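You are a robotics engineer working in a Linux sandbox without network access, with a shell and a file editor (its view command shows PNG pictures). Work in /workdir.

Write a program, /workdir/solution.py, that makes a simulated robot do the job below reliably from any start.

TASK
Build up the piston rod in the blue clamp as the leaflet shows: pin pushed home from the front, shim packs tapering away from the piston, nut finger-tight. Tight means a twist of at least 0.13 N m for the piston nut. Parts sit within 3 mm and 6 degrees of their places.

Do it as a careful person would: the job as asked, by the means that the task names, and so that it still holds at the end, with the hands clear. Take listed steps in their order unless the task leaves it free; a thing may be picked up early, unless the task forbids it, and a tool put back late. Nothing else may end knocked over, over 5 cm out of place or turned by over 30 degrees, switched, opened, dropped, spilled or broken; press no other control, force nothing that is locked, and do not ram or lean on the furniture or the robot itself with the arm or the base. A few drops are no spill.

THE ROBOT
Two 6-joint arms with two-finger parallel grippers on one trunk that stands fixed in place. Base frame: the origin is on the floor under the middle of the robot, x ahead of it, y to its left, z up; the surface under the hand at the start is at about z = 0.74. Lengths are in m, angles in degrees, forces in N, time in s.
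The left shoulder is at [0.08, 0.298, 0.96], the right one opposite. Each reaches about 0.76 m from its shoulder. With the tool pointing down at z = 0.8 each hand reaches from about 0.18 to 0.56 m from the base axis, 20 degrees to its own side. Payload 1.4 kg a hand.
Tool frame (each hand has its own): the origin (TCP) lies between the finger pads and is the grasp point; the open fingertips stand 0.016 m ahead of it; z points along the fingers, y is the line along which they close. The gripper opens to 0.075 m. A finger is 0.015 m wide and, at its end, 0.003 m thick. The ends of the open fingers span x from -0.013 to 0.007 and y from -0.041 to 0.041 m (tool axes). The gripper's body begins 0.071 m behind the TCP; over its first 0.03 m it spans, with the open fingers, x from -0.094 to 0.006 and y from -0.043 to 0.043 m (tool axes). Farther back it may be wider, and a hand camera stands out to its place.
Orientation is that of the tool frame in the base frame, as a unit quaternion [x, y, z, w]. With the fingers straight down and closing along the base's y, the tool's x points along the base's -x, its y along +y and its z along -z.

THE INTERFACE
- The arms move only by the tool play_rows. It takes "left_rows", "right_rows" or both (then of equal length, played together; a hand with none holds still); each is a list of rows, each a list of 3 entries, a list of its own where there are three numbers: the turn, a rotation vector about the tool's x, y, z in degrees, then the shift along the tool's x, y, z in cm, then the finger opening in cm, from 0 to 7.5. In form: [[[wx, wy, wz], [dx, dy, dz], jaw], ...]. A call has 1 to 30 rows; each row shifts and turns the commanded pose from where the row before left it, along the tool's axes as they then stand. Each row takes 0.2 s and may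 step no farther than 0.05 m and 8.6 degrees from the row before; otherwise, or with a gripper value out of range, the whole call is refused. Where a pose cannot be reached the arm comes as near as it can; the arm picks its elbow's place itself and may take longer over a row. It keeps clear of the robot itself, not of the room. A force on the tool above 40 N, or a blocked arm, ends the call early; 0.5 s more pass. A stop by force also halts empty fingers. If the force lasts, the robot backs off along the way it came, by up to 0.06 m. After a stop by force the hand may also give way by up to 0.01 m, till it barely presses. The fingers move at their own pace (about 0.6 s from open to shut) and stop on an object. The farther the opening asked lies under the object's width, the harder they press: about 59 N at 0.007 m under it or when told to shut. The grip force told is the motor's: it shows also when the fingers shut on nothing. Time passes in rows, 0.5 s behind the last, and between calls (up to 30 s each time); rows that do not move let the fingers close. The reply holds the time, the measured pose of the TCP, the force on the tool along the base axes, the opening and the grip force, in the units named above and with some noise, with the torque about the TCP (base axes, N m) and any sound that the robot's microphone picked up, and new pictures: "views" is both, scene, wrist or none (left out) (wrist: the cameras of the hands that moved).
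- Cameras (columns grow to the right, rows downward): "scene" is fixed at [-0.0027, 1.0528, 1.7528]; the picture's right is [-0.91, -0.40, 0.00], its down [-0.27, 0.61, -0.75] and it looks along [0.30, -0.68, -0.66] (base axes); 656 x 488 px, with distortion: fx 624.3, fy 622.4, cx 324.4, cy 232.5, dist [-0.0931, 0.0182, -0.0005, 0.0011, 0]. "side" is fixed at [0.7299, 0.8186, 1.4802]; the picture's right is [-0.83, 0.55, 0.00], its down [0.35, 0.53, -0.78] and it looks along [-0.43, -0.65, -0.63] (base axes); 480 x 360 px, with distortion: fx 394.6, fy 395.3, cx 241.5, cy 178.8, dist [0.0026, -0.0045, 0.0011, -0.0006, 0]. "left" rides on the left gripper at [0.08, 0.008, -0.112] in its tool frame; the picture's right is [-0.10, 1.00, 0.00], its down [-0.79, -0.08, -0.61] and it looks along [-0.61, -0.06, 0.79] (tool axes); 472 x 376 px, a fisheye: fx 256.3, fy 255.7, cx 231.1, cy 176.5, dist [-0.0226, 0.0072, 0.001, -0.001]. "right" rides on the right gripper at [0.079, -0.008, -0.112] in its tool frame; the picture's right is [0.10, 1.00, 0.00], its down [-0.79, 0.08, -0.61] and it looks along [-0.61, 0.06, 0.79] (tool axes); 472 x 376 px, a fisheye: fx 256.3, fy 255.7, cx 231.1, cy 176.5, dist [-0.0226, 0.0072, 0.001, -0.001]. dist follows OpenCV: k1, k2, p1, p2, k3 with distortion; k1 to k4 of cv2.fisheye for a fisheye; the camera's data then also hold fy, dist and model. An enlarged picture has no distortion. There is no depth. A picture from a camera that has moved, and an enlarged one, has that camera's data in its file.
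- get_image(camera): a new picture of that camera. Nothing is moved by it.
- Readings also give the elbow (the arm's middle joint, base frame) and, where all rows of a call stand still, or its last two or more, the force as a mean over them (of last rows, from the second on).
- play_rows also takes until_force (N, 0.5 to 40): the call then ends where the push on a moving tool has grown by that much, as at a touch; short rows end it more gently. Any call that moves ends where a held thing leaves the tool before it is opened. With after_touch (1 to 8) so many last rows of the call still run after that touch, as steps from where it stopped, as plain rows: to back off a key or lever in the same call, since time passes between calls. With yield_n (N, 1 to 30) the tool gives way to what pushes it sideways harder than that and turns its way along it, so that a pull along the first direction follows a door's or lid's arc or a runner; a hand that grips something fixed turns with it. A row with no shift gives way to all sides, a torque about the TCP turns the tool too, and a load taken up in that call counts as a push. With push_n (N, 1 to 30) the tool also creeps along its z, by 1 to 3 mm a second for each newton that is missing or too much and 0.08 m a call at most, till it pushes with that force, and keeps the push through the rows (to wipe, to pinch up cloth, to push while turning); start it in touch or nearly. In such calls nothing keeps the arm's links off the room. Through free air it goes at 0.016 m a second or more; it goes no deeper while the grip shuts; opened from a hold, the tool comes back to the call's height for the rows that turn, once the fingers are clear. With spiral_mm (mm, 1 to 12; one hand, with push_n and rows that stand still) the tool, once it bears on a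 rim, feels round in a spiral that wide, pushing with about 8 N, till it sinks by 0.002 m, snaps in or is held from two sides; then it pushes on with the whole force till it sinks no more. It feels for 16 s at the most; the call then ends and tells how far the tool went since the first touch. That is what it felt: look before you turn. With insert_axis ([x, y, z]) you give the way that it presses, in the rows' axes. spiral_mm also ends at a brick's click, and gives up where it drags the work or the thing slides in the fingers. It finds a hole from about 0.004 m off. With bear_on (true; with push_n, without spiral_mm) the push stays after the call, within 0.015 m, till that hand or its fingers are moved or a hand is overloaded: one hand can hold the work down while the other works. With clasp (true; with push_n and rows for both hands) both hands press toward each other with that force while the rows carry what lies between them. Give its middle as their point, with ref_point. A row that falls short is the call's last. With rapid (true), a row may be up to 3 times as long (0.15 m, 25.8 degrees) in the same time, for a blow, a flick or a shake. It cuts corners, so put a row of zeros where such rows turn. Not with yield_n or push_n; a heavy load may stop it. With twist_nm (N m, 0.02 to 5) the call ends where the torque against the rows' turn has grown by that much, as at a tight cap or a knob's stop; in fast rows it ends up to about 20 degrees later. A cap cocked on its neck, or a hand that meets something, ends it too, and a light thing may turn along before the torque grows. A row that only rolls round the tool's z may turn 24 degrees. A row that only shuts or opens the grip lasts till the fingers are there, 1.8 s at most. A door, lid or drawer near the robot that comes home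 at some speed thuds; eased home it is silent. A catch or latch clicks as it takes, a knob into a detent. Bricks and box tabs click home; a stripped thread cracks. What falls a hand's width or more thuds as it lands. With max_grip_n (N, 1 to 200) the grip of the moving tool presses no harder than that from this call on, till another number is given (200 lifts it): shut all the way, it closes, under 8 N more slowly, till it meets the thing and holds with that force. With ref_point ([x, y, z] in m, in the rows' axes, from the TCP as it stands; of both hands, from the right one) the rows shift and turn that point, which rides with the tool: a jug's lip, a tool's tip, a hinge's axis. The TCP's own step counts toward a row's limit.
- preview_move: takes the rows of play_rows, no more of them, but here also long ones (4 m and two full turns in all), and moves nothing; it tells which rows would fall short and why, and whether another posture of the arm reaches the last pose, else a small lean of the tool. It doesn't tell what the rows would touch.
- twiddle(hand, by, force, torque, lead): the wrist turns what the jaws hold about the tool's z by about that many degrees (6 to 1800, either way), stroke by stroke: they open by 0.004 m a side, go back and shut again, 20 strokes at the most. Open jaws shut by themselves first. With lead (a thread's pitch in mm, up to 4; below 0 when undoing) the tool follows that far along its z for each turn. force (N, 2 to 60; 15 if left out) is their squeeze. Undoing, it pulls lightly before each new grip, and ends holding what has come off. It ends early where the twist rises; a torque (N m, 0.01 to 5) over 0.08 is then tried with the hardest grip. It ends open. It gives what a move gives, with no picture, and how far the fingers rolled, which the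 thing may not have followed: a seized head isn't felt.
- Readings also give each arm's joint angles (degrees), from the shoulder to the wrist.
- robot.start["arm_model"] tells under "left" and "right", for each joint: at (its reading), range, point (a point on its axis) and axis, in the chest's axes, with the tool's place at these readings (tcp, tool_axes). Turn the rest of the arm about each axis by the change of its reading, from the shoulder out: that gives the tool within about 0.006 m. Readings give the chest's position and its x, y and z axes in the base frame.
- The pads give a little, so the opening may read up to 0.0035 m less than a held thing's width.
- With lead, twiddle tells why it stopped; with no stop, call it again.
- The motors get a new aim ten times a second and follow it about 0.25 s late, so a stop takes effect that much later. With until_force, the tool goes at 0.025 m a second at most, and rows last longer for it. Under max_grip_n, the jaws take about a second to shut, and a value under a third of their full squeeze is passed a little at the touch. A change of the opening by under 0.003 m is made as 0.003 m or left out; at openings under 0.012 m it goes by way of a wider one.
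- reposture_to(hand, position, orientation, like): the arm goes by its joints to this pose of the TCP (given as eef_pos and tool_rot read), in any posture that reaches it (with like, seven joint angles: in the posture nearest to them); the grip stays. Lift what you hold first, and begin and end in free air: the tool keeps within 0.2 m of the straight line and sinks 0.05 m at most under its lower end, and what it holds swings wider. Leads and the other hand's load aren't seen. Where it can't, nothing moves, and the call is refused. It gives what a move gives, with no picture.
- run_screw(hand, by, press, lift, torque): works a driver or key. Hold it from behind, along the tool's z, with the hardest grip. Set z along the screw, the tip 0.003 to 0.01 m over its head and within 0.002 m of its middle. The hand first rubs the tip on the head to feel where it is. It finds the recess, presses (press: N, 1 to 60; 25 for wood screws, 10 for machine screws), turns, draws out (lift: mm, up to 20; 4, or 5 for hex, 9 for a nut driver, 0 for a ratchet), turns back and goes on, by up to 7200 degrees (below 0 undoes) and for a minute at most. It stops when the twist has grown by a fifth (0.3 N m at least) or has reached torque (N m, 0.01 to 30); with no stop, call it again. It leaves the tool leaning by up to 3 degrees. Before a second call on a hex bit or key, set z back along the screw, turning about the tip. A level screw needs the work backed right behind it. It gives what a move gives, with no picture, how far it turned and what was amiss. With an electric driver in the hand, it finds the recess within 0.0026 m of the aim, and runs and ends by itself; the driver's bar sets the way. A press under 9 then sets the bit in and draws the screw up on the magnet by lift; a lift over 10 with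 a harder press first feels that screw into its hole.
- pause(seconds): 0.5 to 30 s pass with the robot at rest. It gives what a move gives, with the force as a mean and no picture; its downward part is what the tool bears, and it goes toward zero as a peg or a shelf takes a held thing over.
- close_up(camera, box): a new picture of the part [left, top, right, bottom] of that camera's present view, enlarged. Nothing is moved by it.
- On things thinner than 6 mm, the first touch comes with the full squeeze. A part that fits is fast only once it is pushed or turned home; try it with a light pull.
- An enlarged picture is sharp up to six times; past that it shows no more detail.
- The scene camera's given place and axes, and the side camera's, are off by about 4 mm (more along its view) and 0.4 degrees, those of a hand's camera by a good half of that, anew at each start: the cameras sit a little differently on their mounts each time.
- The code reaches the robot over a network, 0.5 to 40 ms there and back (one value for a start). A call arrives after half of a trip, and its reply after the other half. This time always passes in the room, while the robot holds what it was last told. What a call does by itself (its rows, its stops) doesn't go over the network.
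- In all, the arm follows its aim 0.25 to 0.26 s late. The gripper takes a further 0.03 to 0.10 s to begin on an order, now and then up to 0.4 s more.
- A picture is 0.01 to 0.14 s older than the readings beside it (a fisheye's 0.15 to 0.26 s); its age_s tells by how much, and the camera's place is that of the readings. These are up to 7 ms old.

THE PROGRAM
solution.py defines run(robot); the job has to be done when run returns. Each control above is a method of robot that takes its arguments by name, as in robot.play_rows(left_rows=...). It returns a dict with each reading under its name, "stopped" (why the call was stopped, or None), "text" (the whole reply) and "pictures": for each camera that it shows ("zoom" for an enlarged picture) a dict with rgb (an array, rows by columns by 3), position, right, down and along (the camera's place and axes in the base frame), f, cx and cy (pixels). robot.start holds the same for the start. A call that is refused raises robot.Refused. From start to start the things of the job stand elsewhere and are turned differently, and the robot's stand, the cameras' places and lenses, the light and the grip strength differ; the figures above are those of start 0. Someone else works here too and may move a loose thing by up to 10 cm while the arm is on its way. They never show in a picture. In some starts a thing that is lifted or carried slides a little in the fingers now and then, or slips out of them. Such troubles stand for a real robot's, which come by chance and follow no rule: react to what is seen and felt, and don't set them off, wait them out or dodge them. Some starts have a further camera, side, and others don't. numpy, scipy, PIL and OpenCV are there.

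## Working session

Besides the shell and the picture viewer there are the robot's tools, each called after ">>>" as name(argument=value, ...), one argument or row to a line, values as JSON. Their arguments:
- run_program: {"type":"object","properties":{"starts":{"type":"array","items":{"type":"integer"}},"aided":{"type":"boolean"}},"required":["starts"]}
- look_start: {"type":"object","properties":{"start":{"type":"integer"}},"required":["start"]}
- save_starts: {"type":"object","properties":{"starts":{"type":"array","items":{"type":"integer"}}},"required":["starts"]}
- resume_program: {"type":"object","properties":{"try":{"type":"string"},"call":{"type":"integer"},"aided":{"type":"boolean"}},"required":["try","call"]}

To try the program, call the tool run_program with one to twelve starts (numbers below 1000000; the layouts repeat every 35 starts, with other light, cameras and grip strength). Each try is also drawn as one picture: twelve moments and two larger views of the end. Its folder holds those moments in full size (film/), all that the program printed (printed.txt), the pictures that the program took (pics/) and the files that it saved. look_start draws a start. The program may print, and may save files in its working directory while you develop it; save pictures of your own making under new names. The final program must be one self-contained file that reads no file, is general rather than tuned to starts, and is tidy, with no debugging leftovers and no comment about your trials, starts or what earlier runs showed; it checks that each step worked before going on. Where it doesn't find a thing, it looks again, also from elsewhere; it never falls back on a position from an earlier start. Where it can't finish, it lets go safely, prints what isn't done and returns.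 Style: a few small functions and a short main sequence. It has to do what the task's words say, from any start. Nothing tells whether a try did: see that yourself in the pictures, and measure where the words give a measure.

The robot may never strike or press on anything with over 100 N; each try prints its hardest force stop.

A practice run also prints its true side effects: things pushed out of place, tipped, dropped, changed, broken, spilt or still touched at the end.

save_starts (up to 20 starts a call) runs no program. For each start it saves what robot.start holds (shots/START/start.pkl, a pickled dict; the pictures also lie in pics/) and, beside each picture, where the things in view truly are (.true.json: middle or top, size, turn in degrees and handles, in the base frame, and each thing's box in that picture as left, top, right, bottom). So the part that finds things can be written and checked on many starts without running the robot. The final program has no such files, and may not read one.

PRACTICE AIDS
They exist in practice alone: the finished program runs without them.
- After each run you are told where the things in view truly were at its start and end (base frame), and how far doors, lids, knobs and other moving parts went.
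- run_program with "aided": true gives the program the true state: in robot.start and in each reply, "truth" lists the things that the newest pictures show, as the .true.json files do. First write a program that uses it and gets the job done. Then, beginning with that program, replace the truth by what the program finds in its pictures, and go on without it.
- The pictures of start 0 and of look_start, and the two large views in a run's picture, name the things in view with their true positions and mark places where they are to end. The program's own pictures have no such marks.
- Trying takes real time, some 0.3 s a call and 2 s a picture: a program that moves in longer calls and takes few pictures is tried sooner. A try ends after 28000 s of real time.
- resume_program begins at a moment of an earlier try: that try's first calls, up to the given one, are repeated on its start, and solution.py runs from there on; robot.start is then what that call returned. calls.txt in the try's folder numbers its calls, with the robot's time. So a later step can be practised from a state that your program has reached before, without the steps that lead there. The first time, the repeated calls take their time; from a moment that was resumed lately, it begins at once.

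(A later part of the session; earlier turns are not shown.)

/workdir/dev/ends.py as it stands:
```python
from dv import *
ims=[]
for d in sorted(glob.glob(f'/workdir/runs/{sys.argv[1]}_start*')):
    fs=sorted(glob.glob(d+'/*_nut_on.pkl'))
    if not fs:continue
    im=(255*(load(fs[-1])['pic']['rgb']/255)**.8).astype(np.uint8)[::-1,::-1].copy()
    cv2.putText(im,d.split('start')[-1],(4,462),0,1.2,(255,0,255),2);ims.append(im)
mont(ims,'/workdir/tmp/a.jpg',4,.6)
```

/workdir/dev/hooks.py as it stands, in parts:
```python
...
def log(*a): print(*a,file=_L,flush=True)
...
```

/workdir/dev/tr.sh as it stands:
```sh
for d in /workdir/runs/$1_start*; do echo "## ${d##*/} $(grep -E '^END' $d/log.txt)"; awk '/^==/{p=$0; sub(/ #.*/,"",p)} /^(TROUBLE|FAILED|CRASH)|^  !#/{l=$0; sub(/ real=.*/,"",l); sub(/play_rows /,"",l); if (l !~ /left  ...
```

>>> run_program(
  starts=[73,74,75,77,78,79,80,81,82,87,88,89],
)

```text
start 73: the program ran to its end; ended at 1224 s after 1166 calls; force stops 0; side effects: none; picture: runs/048_start73/film.png
truly, at the start (base frame, m): eyed piston rod middle [0.494, 0.343, 0.852], turned -77.0 degrees; clamp pin middle [0.517, 0.246, 0.772], turned -77.0 degrees; bump washer middle [0.575, -0.139, 0.763], turned -96.0 degrees; bump rubber middle [0.333, -0.079, 0.755], turned 69.0 degrees; end cover middle [0.492, 0.139, 0.746], turned -72.0 degrees; seal head middle [0.322, 0.117, 0.751], turned 56.0 degrees; rod seal middle [0.337, 0.047, 0.744], turned -3.0 degrees; seal keeper middle [0.425, -0.196, 0.763], turned -96.0 degrees; top-out spring middle [0.608, 0.239, 0.755], turned -88.0 degrees; spring collar middle [0.32, 0.313, 0.744], turned 179.0 degrees; stop plate middle [0.489, -0.275, 0.764], turned -96.0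 degrees; small shim pack middle [0.568, -0.211, 0.763], turned -96.0 degrees; large shim pack middle [0.417, -0.267, 0.763], turned -96.0 degrees; banded piston middle [0.385, 0.276, 0.747], turned 91.0 degrees; large shim pack middle [0.496, -0.203, 0.763], turned -96.0 degrees; medium shim pack middle [0.432, -0.124, 0.763], turned -96.0 degrees
truly, at the end (base frame, m): eyed piston rod middle [0.48, 0.03, 0.876], turned -92.0 degrees; clamp pin middle [0.469, 0.03, 0.788], turned -89.0 degrees; bump washer middle [0.48, 0.03, 0.811], turned -77.0 degrees; bump rubber middle [0.48, 0.03, 0.828], turned 89.0 degrees; end cover middle [0.48, 0.03, 0.849], turned -56.0 degrees; seal head middle [0.48, 0.03, 0.866], turned 27.0 degrees; rod seal middle [0.48, 0.03, 0.877], turned 5.0 degrees; seal keeper middle [0.48, 0.03, 0.883], turned -68.0 degrees; top-out spring middle [0.48, 0.03, 0.899], turned -97.0 degrees; spring collar middle [0.48, 0.03, 0.919], turned 92.0 degrees; stop plate middle [0.48, 0.03, 0.936], turned -83.0 degrees; small shim pack middle [0.48, 0.03, 0.939], turned -80.0 degrees; large shim pack middle [0.48, 0.03, 0.941], turned -65.0 degrees; banded piston middle [0.48, 0.03, 0.949], turned 59.0 degrees; large shim pack middle [0.48, 0.03, 0.957], turned -84.0 degrees; medium shim pack middle [0.48, 0.03, 0.959], turned -85.0 degrees

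start 74: the program ran to its end; ended at 1543 s after 1304 calls; force stops 0; side effects: none; picture: runs/048_start74/film.png
truly, at the start (base frame, m): eyed piston rod middle [0.438, 0.285, 0.852], turned -64.0 degrees; clamp pin middle [0.482, 0.196, 0.772], turned -64.0 degrees; bump washer middle [0.471, -0.26, 0.763], turned -94.0 degrees; bump rubber middle [0.284, -0.02, 0.755], turned -143.0 degrees; end cover middle [0.39, -0.164, 0.746], turned -178.0 degrees; seal head middle [0.257, 0.079, 0.751], turned -104.0 degrees; rod seal middle [0.318, -0.075, 0.744], turned -173.0 degrees; seal keeper middle [0.322, -0.322, 0.763], turned -94.0 degrees; top-out spring middle [0.266, 0.159, 0.755], turned -9.0 degrees; spring collar middle [0.247, 0.277, 0.744], turned 176.0 degrees; stop plate middle [0.389, -0.399, 0.764], turned -94.0 degrees; small shim pack middle [0.466, -0.332, 0.763], turned -94.0 degrees; large shim pack middle [0.317, -0.394, 0.763], turned -94.0 degrees; banded piston middle [0.331, 0.157, 0.747], turned -99.0 degrees; large shim pack middle [0.394, -0.327, 0.763], turned -94.0 degrees; medium shim pack middle [0.327, -0.251, 0.763], turned -94.0 degrees
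truly, at the end (base frame, m): eyed piston rod middle [0.43, -0.02, 0.876], turned -92.0 degrees; clamp pin middle [0.418, -0.02, 0.788], turned -89.0 degrees; bump washer middle [0.43, -0.02, 0.811], turned -73.0 degrees; bump rubber middle [0.43, -0.02, 0.828], turned 159.0 degrees; end cover middle [0.43, -0.02, 0.849], turned -166.0 degrees; seal head middle [0.43, -0.02, 0.866], turned -151.0 degrees; rod seal middle [0.43, -0.02, 0.877], turned -159.0 degrees; seal keeper middle [0.43, -0.02, 0.883], turned -1.0 degrees; top-out spring middle [0.43, -0.02, 0.899], turned -49.0 degrees; spring collar middle [0.43, -0.02, 0.919], turned 110.0 degrees; stop plate middle [0.43, -0.02, 0.936], turned 134.0 degrees; small shim pack middle [0.43, -0.02, 0.939], turned -25.0 degrees; large shim pack middle [0.43, -0.02, 0.941], turned -17.0 degrees; banded piston middle [0.43, -0.02, 0.949], turned -91.0 degrees; large shim pack middle [0.43, -0.02, 0.957], turned -85.0 degrees; medium shim pack middle [0.43, -0.02, 0.959], turned -76.0 degrees

start 75: the program ran to its end; ended at 1317 s after 1199 calls; force stops 0; side effects: none; picture: runs/048_start75/film.png
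truly, at the start (base frame, m): eyed piston rod middle [0.505, 0.316, 0.852], turned -113.0 degrees; clamp pin middle [0.467, 0.223, 0.772], turned -113.0 degrees; bump washer middle [0.53, -0.226, 0.763], turned -94.0 degrees; bump rubber middle [0.314, 0.185, 0.755], turned 88.0 degrees; end cover middle [0.568, 0.003, 0.746], turned 74.0 degrees; seal head middle [0.253, 0.248, 0.751], turned -97.0 degrees; rod seal middle [0.303, -0.057, 0.744], turned -81.0 degrees; seal keeper middle [0.382, -0.289, 0.763], turned -94.0 degrees; top-out spring middle [0.567, -0.073, 0.755], turned -144.0 degrees; spring collar middle [0.456, 0.442, 0.744], turned 69.0 degrees; stop plate middle [0.449, -0.365, 0.764], turned -94.0 degrees; small shim pack middle [0.525, -0.298, 0.763], turned -94.0 degrees; large shim pack middle [0.377, -0.361, 0.763], turned -94.0 degrees; banded piston middle [0.239, 0.132, 0.747], turned -83.0 degrees; large shim pack middle [0.453, -0.293, 0.763], turned -94.0 degrees; medium shim pack middle [0.386, -0.217, 0.763], turned -94.0 degrees
truly, at the end (base frame, m): eyed piston rod middle [0.43, -0.02, 0.876], turned -92.0 degrees; clamp pin middle [0.418, -0.02, 0.788], turned -89.0 degrees; bump washer middle [0.43, -0.02, 0.811], turned -77.0 degrees; bump rubber middle [0.43, -0.02, 0.828], turned 58.0 degrees; end cover middle [0.43, -0.02, 0.849], turned 82.0 degrees; seal head middle [0.43, -0.02, 0.866], turned -119.0 degrees; rod seal middle [0.43, -0.02, 0.877], turned -56.0 degrees; seal keeper middle [0.43, -0.02, 0.883], turned -63.0 degrees; top-out spring middle [0.43, -0.021, 0.899], turned -141.0 degrees; spring collar middle [0.43, -0.02, 0.919], turned 5.0 degrees; stop plate middle [0.43, -0.02, 0.936], turned -20.0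 degrees; small shim pack middle [0.43, -0.02, 0.939], turned -80.0 degrees; large shim pack middle [0.43, -0.02, 0.941], turned -50.0 degrees; banded piston middle [0.43, -0.02, 0.949], turned -139.0 degrees; large shim pack middle [0.43, -0.02, 0.957], turned -81.0 degrees; medium shim pack middle [0.43, -0.02, 0.959], turned -82.0 degrees

start 77: the program ran to its end; ended at 1142 s after 1032 calls; force stops 0; side effects: none; picture: runs/048_start77/film.png
truly, at the start (base frame, m): eyed piston rod middle [0.55, 0.376, 0.852], turned -95.0 degrees; clamp pin middle [0.541, 0.277, 0.772], turned -95.0 degrees; bump washer middle [0.553, -0.17, 0.763], turned -127.0 degrees; bump rubber middle [0.283, 0.446, 0.755], turned 71.0 degrees; end cover middle [0.243, -0.013, 0.746], turned -179.0 degrees; seal head middle [0.443, 0.211, 0.751], turned -19.0 degrees; rod seal middle [0.273, 0.517, 0.744], turned 5.0 degrees; seal keeper middle [0.394, -0.141, 0.763], turned -127.0 degrees; top-out spring middle [0.341, 0.255, 0.755], turned 92.0 degrees; spring collar middle [0.275, 0.379, 0.744], turned 14.0 degrees; stop plate middle [0.408, -0.242, 0.764], turned -127.0 degrees; small shim pack middle [0.509, -0.228, 0.763], turned -127.0 degrees; large shim pack middle [0.351, -0.198, 0.763], turned -127.0 degrees; banded piston middle [0.31, 0.326, 0.747], turned 3.0 degrees; large shim pack middle [0.452, -0.184, 0.763], turned -127.0 degrees; medium shim pack middle [0.438, -0.083, 0.763], turned -127.0 degrees
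truly, at the end (base frame, m): eyed piston rod middle [0.43, 0.08, 0.876], turned -92.0 degrees; clamp pin middle [0.418, 0.08, 0.788], turned -91.0 degrees; bump washer middle [0.43, 0.08, 0.811], turned 179.0 degrees; bump rubber middle [0.43, 0.08, 0.828], turned -103.0 degrees; end cover middle [0.43, 0.08, 0.849], turned 138.0 degrees; seal head middle [0.43, 0.08, 0.866], turned -50.0 degrees; rod seal middle [0.43, 0.08, 0.877], turned -98.0 degrees; seal keeper middle [0.43, 0.08, 0.883], turned -116.0 degrees; top-out spring middle [0.43, 0.079, 0.899], turned 72.0 degrees; spring collar middle [0.43, 0.08, 0.919], turned 37.0 degrees; stop plate middle [0.43, 0.08, 0.936], turned -93.0 degrees; small shim pack middle [0.43, 0.08, 0.939], turned -93.0 degrees; large shim pack middle [0.43, 0.08, 0.941], turned -102.0 degrees; banded piston middle [0.43, 0.08, 0.949], turned -86.0 degrees; large shim pack middle [0.43, 0.08, 0.957], turned -110.0 degrees; medium shim pack middle [0.43, 0.08, 0.959], turned -115.0 degrees

start 78: the program ran to its end; ended at 1176 s after 1104 calls; force stops 0; side effects: none; picture: runs/048_start78/film.png
truly, at the start (base frame, m): eyed piston rod middle [0.496, 0.342, 0.852], turned -61.0 degrees; clamp pin middle [0.546, 0.255, 0.772], turned -61.0 degrees; bump washer middle [0.527, -0.239, 0.763], turned -81.0 degrees; bump rubber middle [0.436, 0.107, 0.755], turned -157.0 degrees; end cover middle [0.372, -0.074, 0.746], turned 87.0 degrees; seal head middle [0.316, 0.047, 0.751], turned -107.0 degrees; rod seal middle [0.598, -0.15, 0.744], turned 13.0 degrees; seal keeper middle [0.397, -0.334, 0.763], turned -81.0 degrees; top-out spring middle [0.627, -0.065, 0.755], turned -112.0 degrees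; spring collar middle [0.273, 0.422, 0.744], turned 126.0 degrees; stop plate middle [0.48, -0.393, 0.764], turned -81.0 degrees; small shim pack middle [0.539, -0.31, 0.763], turned -81.0 degrees; large shim pack middle [0.409, -0.405, 0.763], turned -81.0 degrees; banded piston middle [0.34, 0.145, 0.747], turned 71.0 degrees; large shim pack middle [0.468, -0.322, 0.763], turned -81.0 degrees; medium shim pack middle [0.385, -0.263, 0.763], turned -81.0 degrees
truly, at the end (base frame, m): eyed piston rod middle [0.48, -0.02, 0.876], turned -92.0 degrees; clamp pin middle [0.468, -0.02, 0.788], turned -89.0 degrees; bump washer middle [0.48, -0.02, 0.811], turned -25.0 degrees; bump rubber middle [0.48, -0.02, 0.828], turned 153.0 degrees; end cover middle [0.48, -0.02, 0.849], turned 82.0 degrees; seal head middle [0.48, -0.02, 0.866], turned -109.0 degrees; rod seal middle [0.48, -0.02, 0.877], turned 41.0 degrees; seal keeper middle [0.48, -0.02, 0.883], turned -49.0 degrees; top-out spring middle [0.48, -0.021, 0.899], turned -109.0 degrees; spring collar middle [0.48, -0.02, 0.919], turned 20.0 degrees; stop plate middle [0.48, -0.02, 0.936], turned -25.0 degrees; small shim pack middle [0.48, -0.02, 0.939], turned -24.0 degrees; large shim pack middle [0.48, -0.02, 0.941], turned -33.0 degrees; banded piston middle [0.48, -0.02, 0.949], turned 44.0 degrees; large shim pack middle [0.48, -0.02, 0.957], turned -36.0 degrees; medium shim pack middle [0.48, -0.02, 0.959], turned -59.0 degrees

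start 79: the program ran to its end; ended at 1086 s after 1014 calls; force stops 0; side effects: none; picture: runs/048_start79/film.png
truly, at the start (base frame, m): eyed piston rod middle [0.447, 0.324, 0.852], turned -100.0 degrees; clamp pin middle [0.43, 0.225, 0.772], turned -100.0 degrees; bump washer middle [0.545, -0.182, 0.763], turned -97.0 degrees; bump rubber middle [0.276, 0.237, 0.755], turned 73.0 degrees; end cover middle [0.56, 0.025, 0.746], turned -115.0 degrees; seal head middle [0.482, 0.474, 0.751], turned -50.0 degrees; rod seal middle [0.324, 0.362, 0.744], turned -47.0 degrees; seal keeper middle [0.393, -0.236, 0.763], turned -97.0 degrees; top-out spring middle [0.361, 0.017, 0.755], turned 89.0 degrees; spring collar middle [0.226, 0.093, 0.744], turned 54.0 degrees; stop plate middle [0.456, -0.316, 0.764], turned -97.0 degrees; small shim pack middle [0.536, -0.254, 0.763], turned -97.0 degrees; large shim pack middle [0.384, -0.307, 0.763], turned -97.0 degrees; banded piston middle [0.297, 0.146, 0.747], turned 106.0 degrees; large shim pack middle [0.464, -0.245, 0.763], turned -97.0 degrees; medium shim pack middle [0.402, -0.165, 0.763], turned -97.0 degrees
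truly, at the end (base frame, m): eyed piston rod middle [0.43, 0.03, 0.876], turned -92.0 degrees; clamp pin middle [0.418, 0.03, 0.788], turned -89.0 degrees; bump washer middle [0.43, 0.03, 0.811], turned -80.0 degrees; bump rubber middle [0.43, 0.03, 0.828], turned 44.0 degrees; end cover middle [0.43, 0.03, 0.849], turned -138.0 degrees; seal head middle [0.43, 0.03, 0.866], turned -111.0 degrees; rod seal middle [0.43, 0.03, 0.877], turned -130.0 degrees; seal keeper middle [0.43, 0.03, 0.883], turned -77.0 degrees; top-out spring middle [0.429, 0.03, 0.899], turned 122.0 degrees; spring collar middle [0.43, 0.03, 0.919], turned 6.0 degrees; stop plate middle [0.43, 0.03, 0.936], turned -84.0 degrees; small shim pack middle [0.43, 0.03, 0.939], turned -82.0 degrees; large shim pack middle [0.43, 0.03, 0.941], turned -55.0 degrees; banded piston middle [0.43, 0.03, 0.949], turned 83.0 degrees; large shim pack middle [0.43, 0.03, 0.957], turned -75.0 degrees; medium shim pack middle [0.43, 0.03, 0.959], turned -82.0 degrees

start 80: the program ran to its end; ended at 2061 s after 1798 calls; force stops 0; side effects: none; picture: runs/048_start80/film.png
truly, at the start (base frame, m): eyed piston rod middle [0.592, 0.362, 0.852], turned -91.0 degrees; clamp pin middle [0.592, 0.262, 0.772], turned -91.0 degrees; bump washer middle [0.608, -0.209, 0.763], turned -103.0 degrees; bump rubber middle [0.405, 0.122, 0.755], turned 20.0 degrees; end cover middle [0.484, 0.156, 0.746], turned -135.0 degrees; seal head middle [0.401, 0.266, 0.751], turned 79.0 degrees; rod seal middle [0.484, 0.036, 0.744], turned 167.0 degrees; seal keeper middle [0.452, -0.248, 0.763], turned -103.0 degrees; top-out spring middle [0.579, 0.161, 0.755], turned -64.0 degrees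; spring collar middle [0.432, 0.414, 0.744], turned -173.0 degrees; stop plate middle [0.507, -0.334, 0.764], turned -103.0 degrees; small shim pack middle [0.593, -0.28, 0.763], turned -103.0 degrees; large shim pack middle [0.436, -0.319, 0.763], turned -103.0 degrees; banded piston middle [0.477, 0.255, 0.747], turned -117.0 degrees; large shim pack middle [0.522, -0.264, 0.763], turned -103.0 degrees; medium shim pack middle [0.468, -0.178, 0.763], turned -103.0 degrees
truly, at the end (base frame, m): eyed piston rod middle [0.58, 0.03, 0.876], turned -92.0 degrees; clamp pin middle [0.569, 0.03, 0.788], turned -90.0 degrees; bump washer middle [0.58, 0.03, 0.811], turned -29.0 degrees; bump rubber middle [0.58, 0.03, 0.828], turned 22.0 degrees; end cover middle [0.58, 0.03, 0.849], turned -144.0 degrees; seal head middle [0.58, 0.03, 0.866], turned 55.0 degrees; rod seal middle [0.58, 0.03, 0.877], turned 172.0 degrees; seal keeper middle [0.58, 0.03, 0.883], turned -59.0 degrees; top-out spring middle [0.58, 0.029, 0.899], turned -178.0 degrees; spring collar middle [0.58, 0.03, 0.919], turned 142.0 degrees; stop plate middle [0.58, 0.03, 0.936], turned -87.0 degrees; small shim pack middle [0.58, 0.03, 0.939], turned -123.0 degrees; large shim pack middle [0.58, 0.03, 0.941], turned -68.0 degrees; banded piston middle [0.58, 0.03, 0.949], turned -141.0 degrees; large shim pack middle [0.58, 0.03, 0.957], turned -86.0 degrees; medium shim pack middle [0.58, 0.03, 0.959], turned -82.0 degrees

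start 81: the program ran to its end; ended at 1181 s after 1096 calls; force stops 0; side effects: none; picture: runs/048_start81/film.png
truly, at the start (base frame, m): eyed piston rod middle [0.573, 0.205, 0.852], turned -79.0 degrees; clamp pin middle [0.592, 0.107, 0.772], turned -79.0 degrees; bump washer middle [0.533, -0.214, 0.763], turned -96.0 degrees; bump rubber middle [0.48, 0.465, 0.755], turned 26.0 degrees; end cover middle [0.371, -0.073, 0.746], turned 33.0 degrees; seal head middle [0.401, 0.079, 0.751], turned 9.0 degrees; rod seal middle [0.284, 0.327, 0.744], turned 147.0 degrees; seal keeper middle [0.382, -0.27, 0.763], turned -96.0 degrees; top-out spring middle [0.303, -0.026, 0.755], turned 68.0 degrees; spring collar middle [0.291, 0.147, 0.744], turned 164.0 degrees; stop plate middle [0.445, -0.35, 0.764], turned -96.0 degrees; small shim pack middle [0.525, -0.286, 0.763], turned -96.0 degrees; large shim pack middle [0.374, -0.342, 0.763], turned -96.0 degrees; banded piston middle [0.355, 0.159, 0.747], turned -24.0 degrees; large shim pack middle [0.453, -0.278, 0.763], turned -96.0 degrees; medium shim pack middle [0.389, -0.199, 0.763], turned -96.0 degrees
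truly, at the end (base frame, m): eyed piston rod middle [0.48, -0.02, 0.876], turned -92.0 degrees; clamp pin middle [0.468, -0.02, 0.788], turned -89.0 degrees; bump washer middle [0.48, -0.02, 0.811], turned -84.0 degrees; bump rubber middle [0.48, -0.02, 0.828], turned -28.0 degrees; end cover middle [0.48, -0.02, 0.849], turned 54.0 degrees; seal head middle [0.48, -0.02, 0.866], turned 4.0 degrees; rod seal middle [0.48, -0.02, 0.877], turned 43.0 degrees; seal keeper middle [0.48, -0.02, 0.883], turned -64.0 degrees; top-out spring middle [0.48, -0.02, 0.899], turned 83.0 degrees; spring collar middle [0.48, -0.02, 0.919], turned 132.0 degrees; stop plate middle [0.48, -0.02, 0.936], turned -29.0 degrees; small shim pack middle [0.48, -0.02, 0.939], turned -84.0 degrees; large shim pack middle [0.48, -0.02, 0.941], turned -59.0 degrees; banded piston middle [0.48, -0.02, 0.949], turned -38.0 degrees; large shim pack middle [0.48, -0.02, 0.957], turned -91.0 degrees; medium shim pack middle [0.48, -0.02, 0.959], turned -82.0 degrees

start 82: the program ran to its end; ended at 1221 s after 1160 calls; force stops 0; side effects: none; picture: runs/048_start82/film.png
truly, at the start (base frame, m): eyed piston rod middle [0.429, 0.311, 0.852], turned -66.0 degrees; clamp pin middle [0.47, 0.22, 0.772], turned -66.0 degrees; bump washer middle [0.519, -0.213, 0.763], turned -84.0 degrees; bump rubber middle [0.373, 0.113, 0.755], turned 18.0 degrees; end cover middle [0.313, -0.067, 0.746], turned 80.0 degrees; seal head middle [0.262, 0.09, 0.751], turned 119.0 degrees; rod seal middle [0.556, -0.098, 0.744], turned 5.0 degrees; seal keeper middle [0.383, -0.301, 0.763], turned -84.0 degrees; top-out spring middle [0.287, 0.003, 0.755], turned -132.0 degrees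; spring collar middle [0.267, 0.26, 0.744], turned 70.0 degrees; stop plate middle [0.463, -0.364, 0.764], turned -84.0 degrees; small shim pack middle [0.527, -0.285, 0.763], turned -84.0 degrees; large shim pack middle [0.391, -0.372, 0.763], turned -84.0 degrees; banded piston middle [0.275, 0.182, 0.747], turned -58.0 degrees; large shim pack middle [0.455, -0.293, 0.763], turned -84.0 degrees; medium shim pack middle [0.376, -0.229, 0.763], turned -84.0 degrees
truly, at the end (base frame, m): eyed piston rod middle [0.43, -0.02, 0.876], turned -92.0 degrees; clamp pin middle [0.419, -0.02, 0.788], turned -91.0 degrees; bump washer middle [0.43, -0.02, 0.811], turned -26.0 degrees; bump rubber middle [0.43, -0.02, 0.828], turned 0.0 degrees; end cover middle [0.43, -0.02, 0.849], turned 63.0 degrees; seal head middle [0.43, -0.02, 0.866], turned 82.0 degrees; rod seal middle [0.43, -0.02, 0.877], turned 18.0 degrees; seal keeper middle [0.43, -0.02, 0.883], turned -47.0 degrees; top-out spring middle [0.429, -0.02, 0.899], turned -162.0 degrees; spring collar middle [0.43, -0.02, 0.919], turned 34.0 degrees; stop plate middle [0.43, -0.02, 0.936], turned -31.0 degrees; small shim pack middle [0.43, -0.02, 0.939], turned -32.0 degrees; large shim pack middle [0.43, -0.02, 0.941], turned -37.0 degrees; banded piston middle [0.43, -0.02, 0.949], turned -92.0 degrees; large shim pack middle [0.43, -0.02, 0.957], turned -33.0 degrees; medium shim pack middle [0.43, -0.02, 0.959], turned -69.0 degrees

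start 87: the program ran to its end; ended at 1103 s after 1048 calls; force stops 0; side effects: none; picture: runs/048_start87/film.png
truly, at the start (base frame, m): eyed piston rod middle [0.588, 0.451, 0.852], turned -88.0 degrees; clamp pin middle [0.592, 0.351, 0.772], turned -88.0 degrees; bump washer middle [0.537, -0.059, 0.763], turned -97.0 degrees; bump rubber middle [0.39, 0.192, 0.755], turned 74.0 degrees; end cover middle [0.433, 0.264, 0.746], turned 8.0 degrees; seal head middle [0.29, 0.538, 0.751], turned 32.0 degrees; rod seal middle [0.35, 0.466, 0.744], turned -58.0 degrees; seal keeper middle [0.386, -0.112, 0.763], turned -97.0 degrees; top-out spring middle [0.366, 0.048, 0.755], turned -130.0 degrees; spring collar middle [0.298, 0.35, 0.744], turned -82.0 degrees; stop plate middle [0.448, -0.193, 0.764], turned -97.0 degrees; small shim pack middle [0.528, -0.13, 0.763], turned -97.0 degrees; large shim pack middle [0.377, -0.184, 0.763], turned -97.0 degrees; banded piston middle [0.351, 0.263, 0.747], turned -50.0 degrees; large shim pack middle [0.457, -0.121, 0.763], turned -97.0 degrees; medium shim pack middle [0.394, -0.041, 0.763], turned -97.0 degrees
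truly, at the end (base frame, m): eyed piston rod middle [0.48, 0.13, 0.876], turned -92.0 degrees; clamp pin middle [0.468, 0.13, 0.788], turned -89.0 degrees; bump washer middle [0.48, 0.13, 0.811], turned -83.0 degrees; bump rubber middle [0.48, 0.13, 0.828], turned 77.0 degrees; end cover middle [0.48, 0.13, 0.849], turned 20.0 degrees; seal head middle [0.48, 0.13, 0.866], turned -56.0 degrees; rod seal middle [0.48, 0.13, 0.877], turned -110.0 degrees; seal keeper middle [0.48, 0.13, 0.883], turned -69.0 degrees; top-out spring middle [0.479, 0.13, 0.899], turned -114.0 degrees; spring collar middle [0.48, 0.13, 0.919], turned -168.0 degrees; stop plate middle [0.48, 0.13, 0.936], turned -68.0 degrees; small shim pack middle [0.48, 0.13, 0.939], turned -77.0 degrees; large shim pack middle [0.48, 0.13, 0.941], turned -64.0 degrees; banded piston middle [0.48, 0.13, 0.949], turned -47.0 degrees; large shim pack middle [0.48, 0.13, 0.957], turned -85.0 degrees; medium shim pack middle [0.48, 0.13, 0.959], turned -78.0 degrees

start 88: the program ran to its end; ended at 1127 s after 1060 calls; force stops 0; side effects: none; picture: runs/048_start88/film.png
truly, at the start (base frame, m): eyed piston rod middle [0.474, 0.362, 0.852], turned -83.0 degrees; clamp pin middle [0.486, 0.262, 0.772], turned -83.0 degrees; bump washer middle [0.426, -0.162, 0.763], turned -103.0 degrees; bump rubber middle [0.329, 0.147, 0.755], turned -113.0 degrees; end cover middle [0.512, 0.126, 0.746], turned -42.0 degrees; seal head middle [0.294, 0.437, 0.751], turned -180.0 degrees; rod seal middle [0.333, 0.329, 0.744], turned 79.0 degrees; seal keeper middle [0.269, -0.2, 0.763], turned -103.0 degrees; top-out spring middle [0.375, 0.46, 0.755], turned 55.0 degrees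; spring collar middle [0.527, 0.056, 0.744], turned -22.0 degrees; stop plate middle [0.323, -0.286, 0.764], turned -103.0 degrees; small shim pack middle [0.41, -0.232, 0.763], turned -103.0 degrees; large shim pack middle [0.253, -0.27, 0.763], turned -103.0 degrees; banded piston middle [0.315, 0.262, 0.747], turned 61.0 degrees; large shim pack middle [0.34, -0.216, 0.763], turned -103.0 degrees; medium shim pack middle [0.285, -0.13, 0.763], turned -103.0 degrees
truly, at the end (base frame, m): eyed piston rod middle [0.43, 0.03, 0.876], turned -92.0 degrees; clamp pin middle [0.418, 0.03, 0.788], turned -90.0 degrees; bump washer middle [0.43, 0.03, 0.811], turned -91.0 degrees; bump rubber middle [0.43, 0.03, 0.828], turned -151.0 degrees; end cover middle [0.43, 0.03, 0.849], turned -70.0 degrees; seal head middle [0.43, 0.03, 0.866], turned 83.0 degrees; rod seal middle [0.43, 0.03, 0.877], turned 81.0 degrees; seal keeper middle [0.43, 0.03, 0.883], turned -63.0 degrees; top-out spring middle [0.43, 0.03, 0.899], turned -12.0 degrees; spring collar middle [0.43, 0.03, 0.919], turned -3.0 degrees; stop plate middle [0.43, 0.03, 0.936], turned -74.0 degrees; small shim pack middle [0.43, 0.03, 0.939], turned -83.0 degrees; large shim pack middle [0.43, 0.03, 0.941], turned -59.0 degrees; banded piston middle [0.43, 0.03, 0.949], turned 34.0 degrees; large shim pack middle [0.43, 0.03, 0.957], turned -71.0 degrees; medium shim pack middle [0.43, 0.03, 0.959], turned -72.0 degrees

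start 89: the program ran to its end; ended at 1182 s after 1066 calls; force stops 0; side effects: none; picture: runs/048_start89/film.png
truly, at the start (base frame, m): eyed piston rod middle [0.496, 0.446, 0.852], turned -94.0 degrees; clamp pin middle [0.49, 0.347, 0.772], turned -94.0 degrees; bump washer middle [0.441, -0.098, 0.763], turned -106.0 degrees; bump rubber middle [0.278, 0.06, 0.755], turned 74.0 degrees; end cover middle [0.306, 0.543, 0.746], turned 153.0 degrees; seal head middle [0.361, 0.306, 0.751], turned 20.0 degrees; rod seal middle [0.254, 0.258, 0.744], turned 73.0 degrees; seal keeper middle [0.283, -0.128, 0.763], turned -106.0 degrees; top-out spring middle [0.223, 0.119, 0.755], turned 51.0 degrees; spring collar middle [0.515, 0.564, 0.744], turned -2.0 degrees; stop plate middle [0.332, -0.217, 0.764], turned -106.0 degrees; small shim pack middle [0.421, -0.167, 0.763], turned -106.0 degrees; large shim pack middle [0.263, -0.197, 0.763], turned -106.0 degrees; banded piston middle [0.274, 0.36, 0.747], turned -120.0 degrees; large shim pack middle [0.352, -0.148, 0.763], turned -106.0 degrees; medium shim pack middle [0.302, -0.059, 0.763], turned -106.0 degrees
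truly, at the end (base frame, m): eyed piston rod middle [0.38, 0.13, 0.876], turned -92.0 degrees; clamp pin middle [0.369, 0.13, 0.788], turned -89.0 degrees; bump washer middle [0.38, 0.13, 0.811], turned -89.0 degrees; bump rubber middle [0.38, 0.13, 0.828], turned 58.0 degrees; end cover middle [0.38, 0.13, 0.849], turned 69.0 degrees; seal head middle [0.38, 0.13, 0.866], turned -10.0 degrees; rod seal middle [0.38, 0.13, 0.877], turned 24.0 degrees; seal keeper middle [0.38, 0.13, 0.883], turned -63.0 degrees; top-out spring middle [0.38, 0.13, 0.899], turned 4.0 degrees; spring collar middle [0.38, 0.13, 0.919], turned -61.0 degrees; stop plate middle [0.38, 0.13, 0.936], turned -73.0 degrees; small shim pack middle [0.38, 0.13, 0.939], turned -82.0 degrees; large shim pack middle [0.38, 0.13, 0.941], turned -58.0 degrees; banded piston middle [0.38, 0.13, 0.949], turned 145.0 degrees; large shim pack middle [0.38, 0.13, 0.957], turned -61.0 degrees; medium shim pack middle [0.38, 0.13, 0.959], turned -82.0 degrees
```

```bash
cd /workdir; bash dev/tr.sh 048; for d in runs/048_*; do echo ${d##*/} pin $(grep -h 'pin gap' $d/log.txt | cut -d' ' -f3 | tr '\n' ' ') '| twist' $(grep ' tight h' $d/log.txt | tail -1 | sed 's/.*twist \([-0-9.]*\).*/\1/') '| nut' $(grep '^ nut' $d/log.txt | tail -1 | cut -c5-24) '|' $(cat $d/printed.txt | head -3 | cut -c1-150); done; cd dev; python3 ends.py 048
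```

```text
## 048_start73 END #1166 t=1224 real=3324 cpu=130
  == seal head 0: TROUBLE it is no longer where it was #400 t=417
## 048_start74 END #1304 t=1542 real=3643 cpu=219
  == seal head 0: TROUBLE it slipped out of the fingers #410 t=475
  == stop plate 0: TROUBLE it slipped out of the fingers #725 t=855
  == piston 0: TROUBLE it slipped out of the fingers #923 t=1061
## 048_start75 END #1199 t=1317 real=3606 cpu=154
  == seal head 0: TROUBLE it is no longer where it was #413 t=449
  == nut 0: TROUBLE it slipped out of the fingers #1029 t=1055
## 048_start77 END #1032 t=1141 real=3147 cpu=115
## 048_start78 END #1104 t=1176 real=3126 cpu=139
  == seal head 0: TROUBLE it is no longer where it was #381 t=403
## 048_start79 END #1014 t=1086 real=3042 cpu=121
## 048_start80 END #1798 t=2060 real=4919 cpu=302
  == bump washer 0: TROUBLE it caught on its way in #432 t=460
  == end cover 0: TROUBLE it slipped out of the fingers #684 t=746
  == rod seal 0: TROUBLE it sits askew in the fingers #879 t=1006
  == spring 0: TROUBLE it slipped out of the fingers #1080 t=1230
## 048_start81 END #1096 t=1181 real=3460 cpu=121
## 048_start82 END #1160 t=1221 real=3564 cpu=115
## 048_start87 END #1048 t=1102 real=3139 cpu=113
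## 048_start88 END #1060 t=1127 real=2982 cpu=113
## 048_start89 END #1066 t=1182 real=3207 cpu=121
048_start73 pin -0.2 0.2 0.3 | twist 0.54 | nut [ 0.3 -0.1 -0.3][ 0 |
048_start74 pin 28.5 0.3 -0.9 | twist 0.47 | nut [ 0.9 1. -0. ][-0 |
048_start75 pin 31.3 -1.0 -0.4 | twist 0.41 | nut [ 0.4 1.7 -0.2][ 0 |
048_start77 pin 36.3 -0.7 0.4 | twist 0.50 | nut [ 0.3 -0.8 -0.9][-0 |
048_start78 pin -0.5 -0.4 -1.0 | twist 0.43 | nut [-0.1 1.6 -0.4][ 0 |
048_start79 pin 27.6 -0.4 -0.5 | twist 0.41 | nut [ 0.5 -1.9 -0.6][ 1 |
048_start80 pin 2.4 0.9 1.9 0.6 | twist 0.57 | nut [ 0.9 -0.6 -0.6][ 0 |
048_start81 pin 3.3 -1.0 -0.3 | twist 0.53 | nut [0.2 2.2 0.4][ 0.6 |
048_start82 pin 22.7 -1.3 -1.3 | twist 0.45 | nut [-0.1 0.8 0.3][-0 |
048_start87 pin 2.8 0.7 0.6 | twist 0.48 | nut [ 1.3 -0.5 -0.7][ 0 |
048_start88 pin 32.1 -1.1 -0.6 | twist 0.50 | nut [0.3 0.7 0.1][-0.2 |
048_start89 pin 26.8 -2.1 -1.1 | twist 0.49 | nut [ 1.7 -2.4 -1. ][ 0 |
```

View /workdir/tmp/a.jpg

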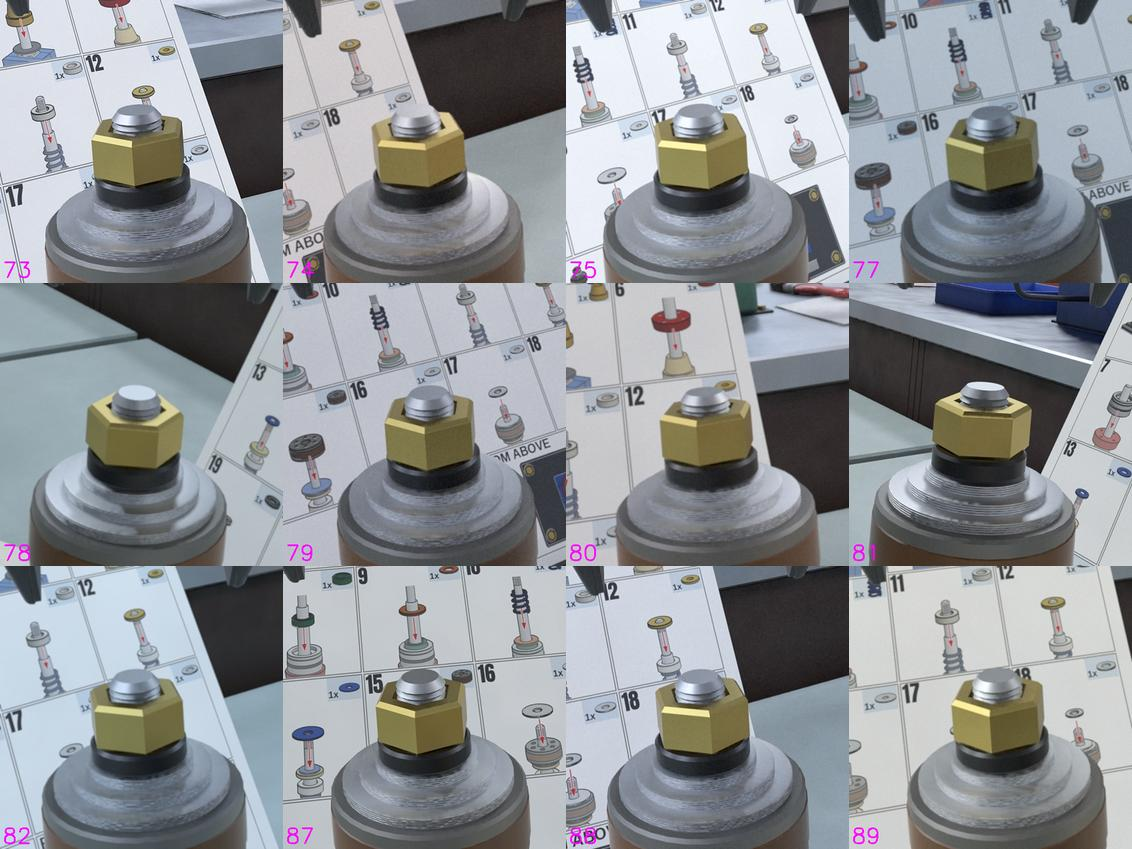

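```bash
cd /workdir; sed -n '/== bump washer 0/,/== bump rubber 0/p' runs/048_start80/log.txt | cut -c1-170 | head -70; echo ....; sed -n '/== rod seal 0/,/== seal keeper 0/p' runs/048_start80/log.txt | cut -c1-170 | head -40
```

```text
== bump washer 0 #232 t=257 real=624 cpu=69
 plan right lean 50 50 [ 18.  55.  81.  13. -41.  48.] [32. 42. 57. 31. -0.  0.] [ 0.6016 -0.2115  0.7732] [0.5768 0.0215 0.9882]
 sight [-0.9 -1.8 -3.9][-0.4 -0.4  0.6] 0.98 col 2.2
 sight [-1.2  0.7 -0.2][ 0.1 -0.1 -0.2] 0.9 col 3.0
 grip #244 err [-1.  -0.  -0.5] rot [ 0.2 -0.1 -0. ] F [-0.2 -0.2  0.3] w 0.037 21.8
 in hand [-0.   0.1  0.1][ 0.2  0.1 -0.3] 0.95
 mark [ 1.4 -1.6 -1.2][ 0.3 -0.4  0. ] 0.99 
 in hand [ 0.1 -0.   0. ][-0.  -0.  -0.8] 0.96
 mark [0.3 0.1 0.5][ 0.1 -0.2 -0. ] 0.93 
 hover #265 err [ 0.3 -0.2  2.3] rot [-0.2 -0.1  0. ] F [0.5 1.  0.1] w 0.037 21.8
 slid left 1.1 #268 err [-0.2 -0.  -6.9] rot [-0.2  0.   0.1] F [0.6 1.  0.1] w 0.037 22.3
 hover #272 err [-0.8 -0.3  0.7] rot [-0.2  0.   0.1] F [1.1 1.2 0.4] w 0.037 22.3
 slid left 33.2 #285 err [  0.2   0.2 -35.3] rot [0.2 0.  0.3] F [ 1.7  1.1 -0.6] w 0.037 22.1
 in hand [-0.1 -0.   0. ][ 0.   0.1 -0.6] 0.94
 mark [-1.1  0.2 -0.5][ 0.1 -0.2 -0. ] 0.97 
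 in hand [-0.1  0.   0. ][ 0.  -0.   0.2] 0.96
 mark [-2.3  2.5  0. ][ 0.  -0.2  0. ] 0.88 
 hover #312 err [0.1 0.6 0.7] rot [0.  0.2 0.4] F [-0.3 -0.4 -0.1] w 0.037 21.9
 slid left -1.1 #314 err [-0.5 -0.3 -9.1] rot [-0.3  0.5  0.2] F [ 0.8  1.3 -0.5] w 0.037 22.4
 hover #317 err [-1.1  0.7  0.5] rot [-0.1  0.   0.1] F [2.1 0.7 0.6] w 0.037 22.6
 slid left 13.6 #333 err [ -1.2   0.2 -55.7] rot [-0.2 -0.2 -0.1] F [ 0.4 -1.1 -1.1] w 0.037 22.1
 in hand [ 0.2 -0.  -0.1][-0.   0.  -0.2] 0.97
 mark [-1.5  1.9  0.2][ 0.1 -0.3  0. ] 0.97 
 in hand [-0.1  0.   0. ][-0.  -0.  -0.3] 0.95
 mark [0.1 0.3 0.1][ 0.2 -0.4  0. ] 0.94 
 hover #359 err [1.3 0.7 0.3] rot [ 0.2 -0.6 -0.1] F [3.4 3.8 1.1] w 0.037 22.4
 slid left -4.3 #364 err [ -2.7  -4.6 -12.3] rot [-0.2  0.   0.1] F [1.  0.6 0.2] w 0.037 22.8
 hover #369 err [-0.2 -0.4  0.3] rot [-0.3  0.4  0.2] F [-0.1  0.  -0.7] w 0.037 22.3
 slid left 69.5 #379 err [-1.7  0.1 -0.4] rot [-0.1  0.   0.2] F [-0.8 -0.9 -0.6] w 0.037 21.6
 in hand [ 0.  -0.1  0. ][0.  3.  0.5] 0.97
 mark [-0.6  0.5 -0.1][ 0.2 -0.3 -0.1] 0.97 
 in hand [ 0.4  0.1 -0.1][0.  0.  0.1] 0.95
 mark [-0.1  0.3  0.3][ 0.1 -0.2 -0.1] 0.87 
 hover #404 err [-0.3 -0.3  2. ] rot [-0.4  0.3 -0.1] F [ 0.7  0.4 -0.4] w 0.037 22.5
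 slid left -0.8 #410 err [ 0.3 -0.6 -6.8] rot [ 0.1 -0.5 -0.1] F [-0.1  0.5 -0.2] w 0.037 21.7
 hover #415 err [-0.4 -0.3  1.6] rot [-0.2  0.  -0. ] F [ 0.3 -0.2  0.2] w 0.037 22.2
 slid left 69.9 #425 err [-1.2 -0.3 -0.3] rot [ 0.6 -0.6  0.1] F [ 0.1 -0.4 -0.3] w 0.037 22.2
TROUBLE it caught on its way in #432 t=460 real=1053 cpu=74
== bump washer 1 #432 t=460 real=1053 cpu=74
 down #447 err [ 0.1 -1.3 -0.5] rot [-0.3 -0.2 -0.5] F [-2.7 -0.5  1.8] w 0.037 22.4
survey #497 t=527 real=1197 cpu=101 missing [] {}
 plan right lean 50 50 [ 18.  55.  81.  13. -41.  48.] [32. 42. 57. 31. -0.  0.] [ 0.6014 -0.2135  0.7731] [0.5771 0.0207 0.9872]
 sight [-2.9  0.1 -4.1][-0.1 -0.5  1.3] 0.99 col 2.2
 sight [-0.7  0.4  0.4][ 0.  -0.1 -0.9] 0.89 col 2.6
 grip #513 err [-0.4 -0.5 -0. ] rot [ 0.1 -0.4 -0.3] F [ 0.5 -0.1 -0.3] w 0.037 20.8
 in hand [-0.1  0.1 -0.1][ 0.   0.1 -0.5] 0.98
 mark [-2.9  0.3 -0.7][ 0.2 -0.1  0. ] 0.86 
 in hand [-0.1 -0.   0. ][-0.   0.   0.5] 0.98
 mark [-2.2 -1.3  0.5][ 0.  -0.1 -0. ] 0.91 
 hover #533 err [ 0.1 -0.7  0.6] rot [-0.2  0.3  0. ] F [ 1.9  1.3 -0.4] w 0.037 20.6
 slid left 0.9 #535 err [-0.4 -1.1 -7.1] rot [-0.2  0.5 -0. ] F [0.5 0.8 0. ] w 0.037 20.6
 hover #539 err [-0.   0.   1.5] rot [ 0.1  0.  -0.1] F [ 0.8  1.4 -0.2] w 0.037 20.8
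 slid left 19.2 #554 err [  1.2   0.2 -50.5] rot [ 0.4 -0.2  0.2] F [-0.9  0.2 -1.1] w 0.037 20.4
 in hand [-0.1 -0.   0. ][-0.1 -1.3  1.2] 0.98
 mark [ 1.  -0.2  0.1][ 0.1 -0.3 -0. ] 0.97 
 in hand [0.1 0.  0. ][-0. -0. -0.] 0.95
 mark [ 0.6  0.2 -0.2][ 0.3 -0.5 -0. ] 0.96 
 hover #577 err [-0.2 -0.1  0.9] rot [-0.2  0.4 -0. ] F [-0.3  0.3 -0.2] w 0.037 20.8
 slid left -1.5 #580 err [ 0.4  0.6 -9.5] rot [-0.2  0.4 -0. ] F [ 0.7  0.3 -0.4] w 0.037 20.2
 hover #585 err [ 0.8 -0.2  2.4] rot [ 0.3 -0.3 -0. ] F [ 3.6  2.7 -0.1] w 0.037 20.8
 slid left 0.9 #604 err [  0.4   0.4 -66. ] rot [ 0.4 -0.8  0.4] F [-1.2 -1.8 -0.8] w 0.037 21.0
 seat [-1.4  0.1 -0.1][ 0.2 -0.5 -1.3] 0.89
STASH bumpwasher #608 t=664 real=1445 cpu=104
== bump rubber 0 #608 t=664 real=1445 cpu=104
....
== rod seal 0 #859 t=983 real=1918 cpu=183
 plan left lean 50 50 [-33.  43. 116. -29.   0.   0.] [-27.  38.  63.  29.   0.  -0.] [0.4777 0.0316 0.7578] [0.5787 0.0303 0.9959]
 sight [ 2.6  3.1 -1.4][-0.1 -0.5 -3.3] 0.95 col 1.4
 sight [ 0.3 -0.7 -0.5][-0.   0.7 -0.1] 0.82 col 1.6
 grip #873 err [-0.6 -0.2  0. ] rot [-0.2 -0.1 -0.1] F [0.2 0.3 0.4] w 0.023 8.1
 narrow [-0.2 -0.2 -0.5][-2.   0.3 -0.7] 0.36 wide [ 6.5  1.  -6.8][ 1.2  5.9 -1. ] 0.48
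 in hand [-0.2 -0.2 -0.5][-2.   0.3 -0.7] 0.36
TROUBLE it sits askew in the fingers #879 t=1006 real=1949 cpu=186
== rod seal 1 #879 t=1006 real=1949 cpu=186
 down #891 err [ 1.7 -1.   5.3] rot [-0.2 -0.2  0. ] F [-0.3  0.8  0.5] w 0.0232 7.5
survey #941 t=1065 real=2040 cpu=208 missing [] {}
 plan left lean 50 50 [-33.  44. 115. -29.   0.  -0.] [-27.  38.  63.  29.   0.  -0.] [0.4798 0.0305 0.7577] [0.5787 0.0303 0.9959]
 sight [ 3.1  3.1 -1.7][-0.1  0.5 -0.1] 0.89 col 1.2
 sight [-0.3 -1.3 -0.3][-0.1 -0.2  0.8] 0.82 col 1.5
 grip #953 err [-0.4 -0.1 -0.9] rot [-0.3 -0.4 -0.2] F [0.7 0.1 0. ] w 0.0239 5.3
 in hand [0.3 0.  0.2][ 0.  -0.2 -0.8] 0.88
 mark [ 0.6  0.7 -0.1][ 0.1 -0.1 -0. ] 0.86 
 in hand [-0.   0.1  0. ][ 0.2 -0.  -0.5] 0.86
 mark [-0.8 -1.9  0.2][-0.1 -0.2  0. ] 0.85 
 hover #973 err [ 0.  -0.4  1.5] rot [ 0.2 -0.1  0. ] F [ 0.7 -0.7 -0.1] w 0.0239 4.8
 slid left -1.2 #976 err [-0.9  0.2 -9.2] rot [ 0.4 -0.   0.1] F [ 0.9 -0.1  0.7] w 0.0251 12.1
 hover #981 err [-0.6  0.2  1.5] rot [0.2 0.1 0.3] F [ 1.1 -0.8  0.5] w 0.0252 12.3
 slid left 0.7 #1001 err [  0.9  -0.4 -57.4] rot [-0.4 -0.5  0. ] F [-0.9 -0.7 -0.2] w 0.0252 12.6
 seat [ 1.6 -0.6 -0.9][0.8 0.4 0.1] 0.6
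STASH rodseal #1005 t=1148 real=2195 cpu=211
== seal keeper 0 #1005 t=1148 real=2195 cpu=211
```

```bash
cd /workdir; python3 - <<'E'
import glob,re,collections
n=collections.Counter();rows=[]
for d in sorted(glob.glob('runs/04[1258]_start*')):
    part=None
    for l in open(d+'/log.txt'):
        if l.startswith('=='):part=re.match(r'== (.*) \d+ #',l)[1]
        m=re.match(r' slid left (\S+) #\d+ err \[(.*?)\]',l)
        if m:
            left=float(m[1]);z=-float(m[2].split()[2]);n[part]+=1
            if part not in('pin',) and left>2+.1*(left+z):rows.append((d[5:],part,round(z),round(left)))
for k,g in __import__('itertools').groupby(rows,lambda r:r[:2]):print(*k,[r[2:] for r in g])
print(sum(n.values()))
E
```

```text
041_start45 rod seal [(25, 34)]
041_start46 bump rubber [(0, 70)]
041_start46 rod seal [(38, 19)]
041_start49 bump rubber [(0, 70)]
041_start49 nut washer [(1, 4), (4, 7), (5, 8), (7, 6)]
041_start50 rod seal [(9, 49)]
041_start51 bump washer [(52, 16)]
041_start53 rod seal [(1, 58)]
041_start55 rod seal [(7, 51)]
041_start55 nut [(-1, 6), (-1, 6), (-2, 7), (-2, 6)]
041_start72 bump rubber [(1, 68)]
041_start72 rod seal [(2, 57)]
042_start56 bump rubber [(44, 24)]
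042_start56 end cover [(37, 29)]
042_start63 nut [(0, 5)]
042_start65 small silver shims [(-3, 8), (1, 8), (1, 8), (1, 8)]
045_start118 rod seal [(2, 57), (2, 58), (1, 7)]
045_start119 spring collar [(-1, 17)]
045_start142 bump rubber [(0, 68)]
045_start68 bump rubber [(1, 70), (0, 73), (1, 8)]
045_start68 seal head [(0, 67)]
045_start68 spring collar [(3, 16), (1, 16), (1, 8)]
045_start70 bump rubber [(40, 28)]
048_start75 bump rubber [(0, 64)]
048_start80 bump washer [(35, 33), (56, 14), (0, 70), (0, 70), (50, 19)]
048_start81 rod seal [(0, 58)]
048_start82 nut [(0, 5)]
1343
```

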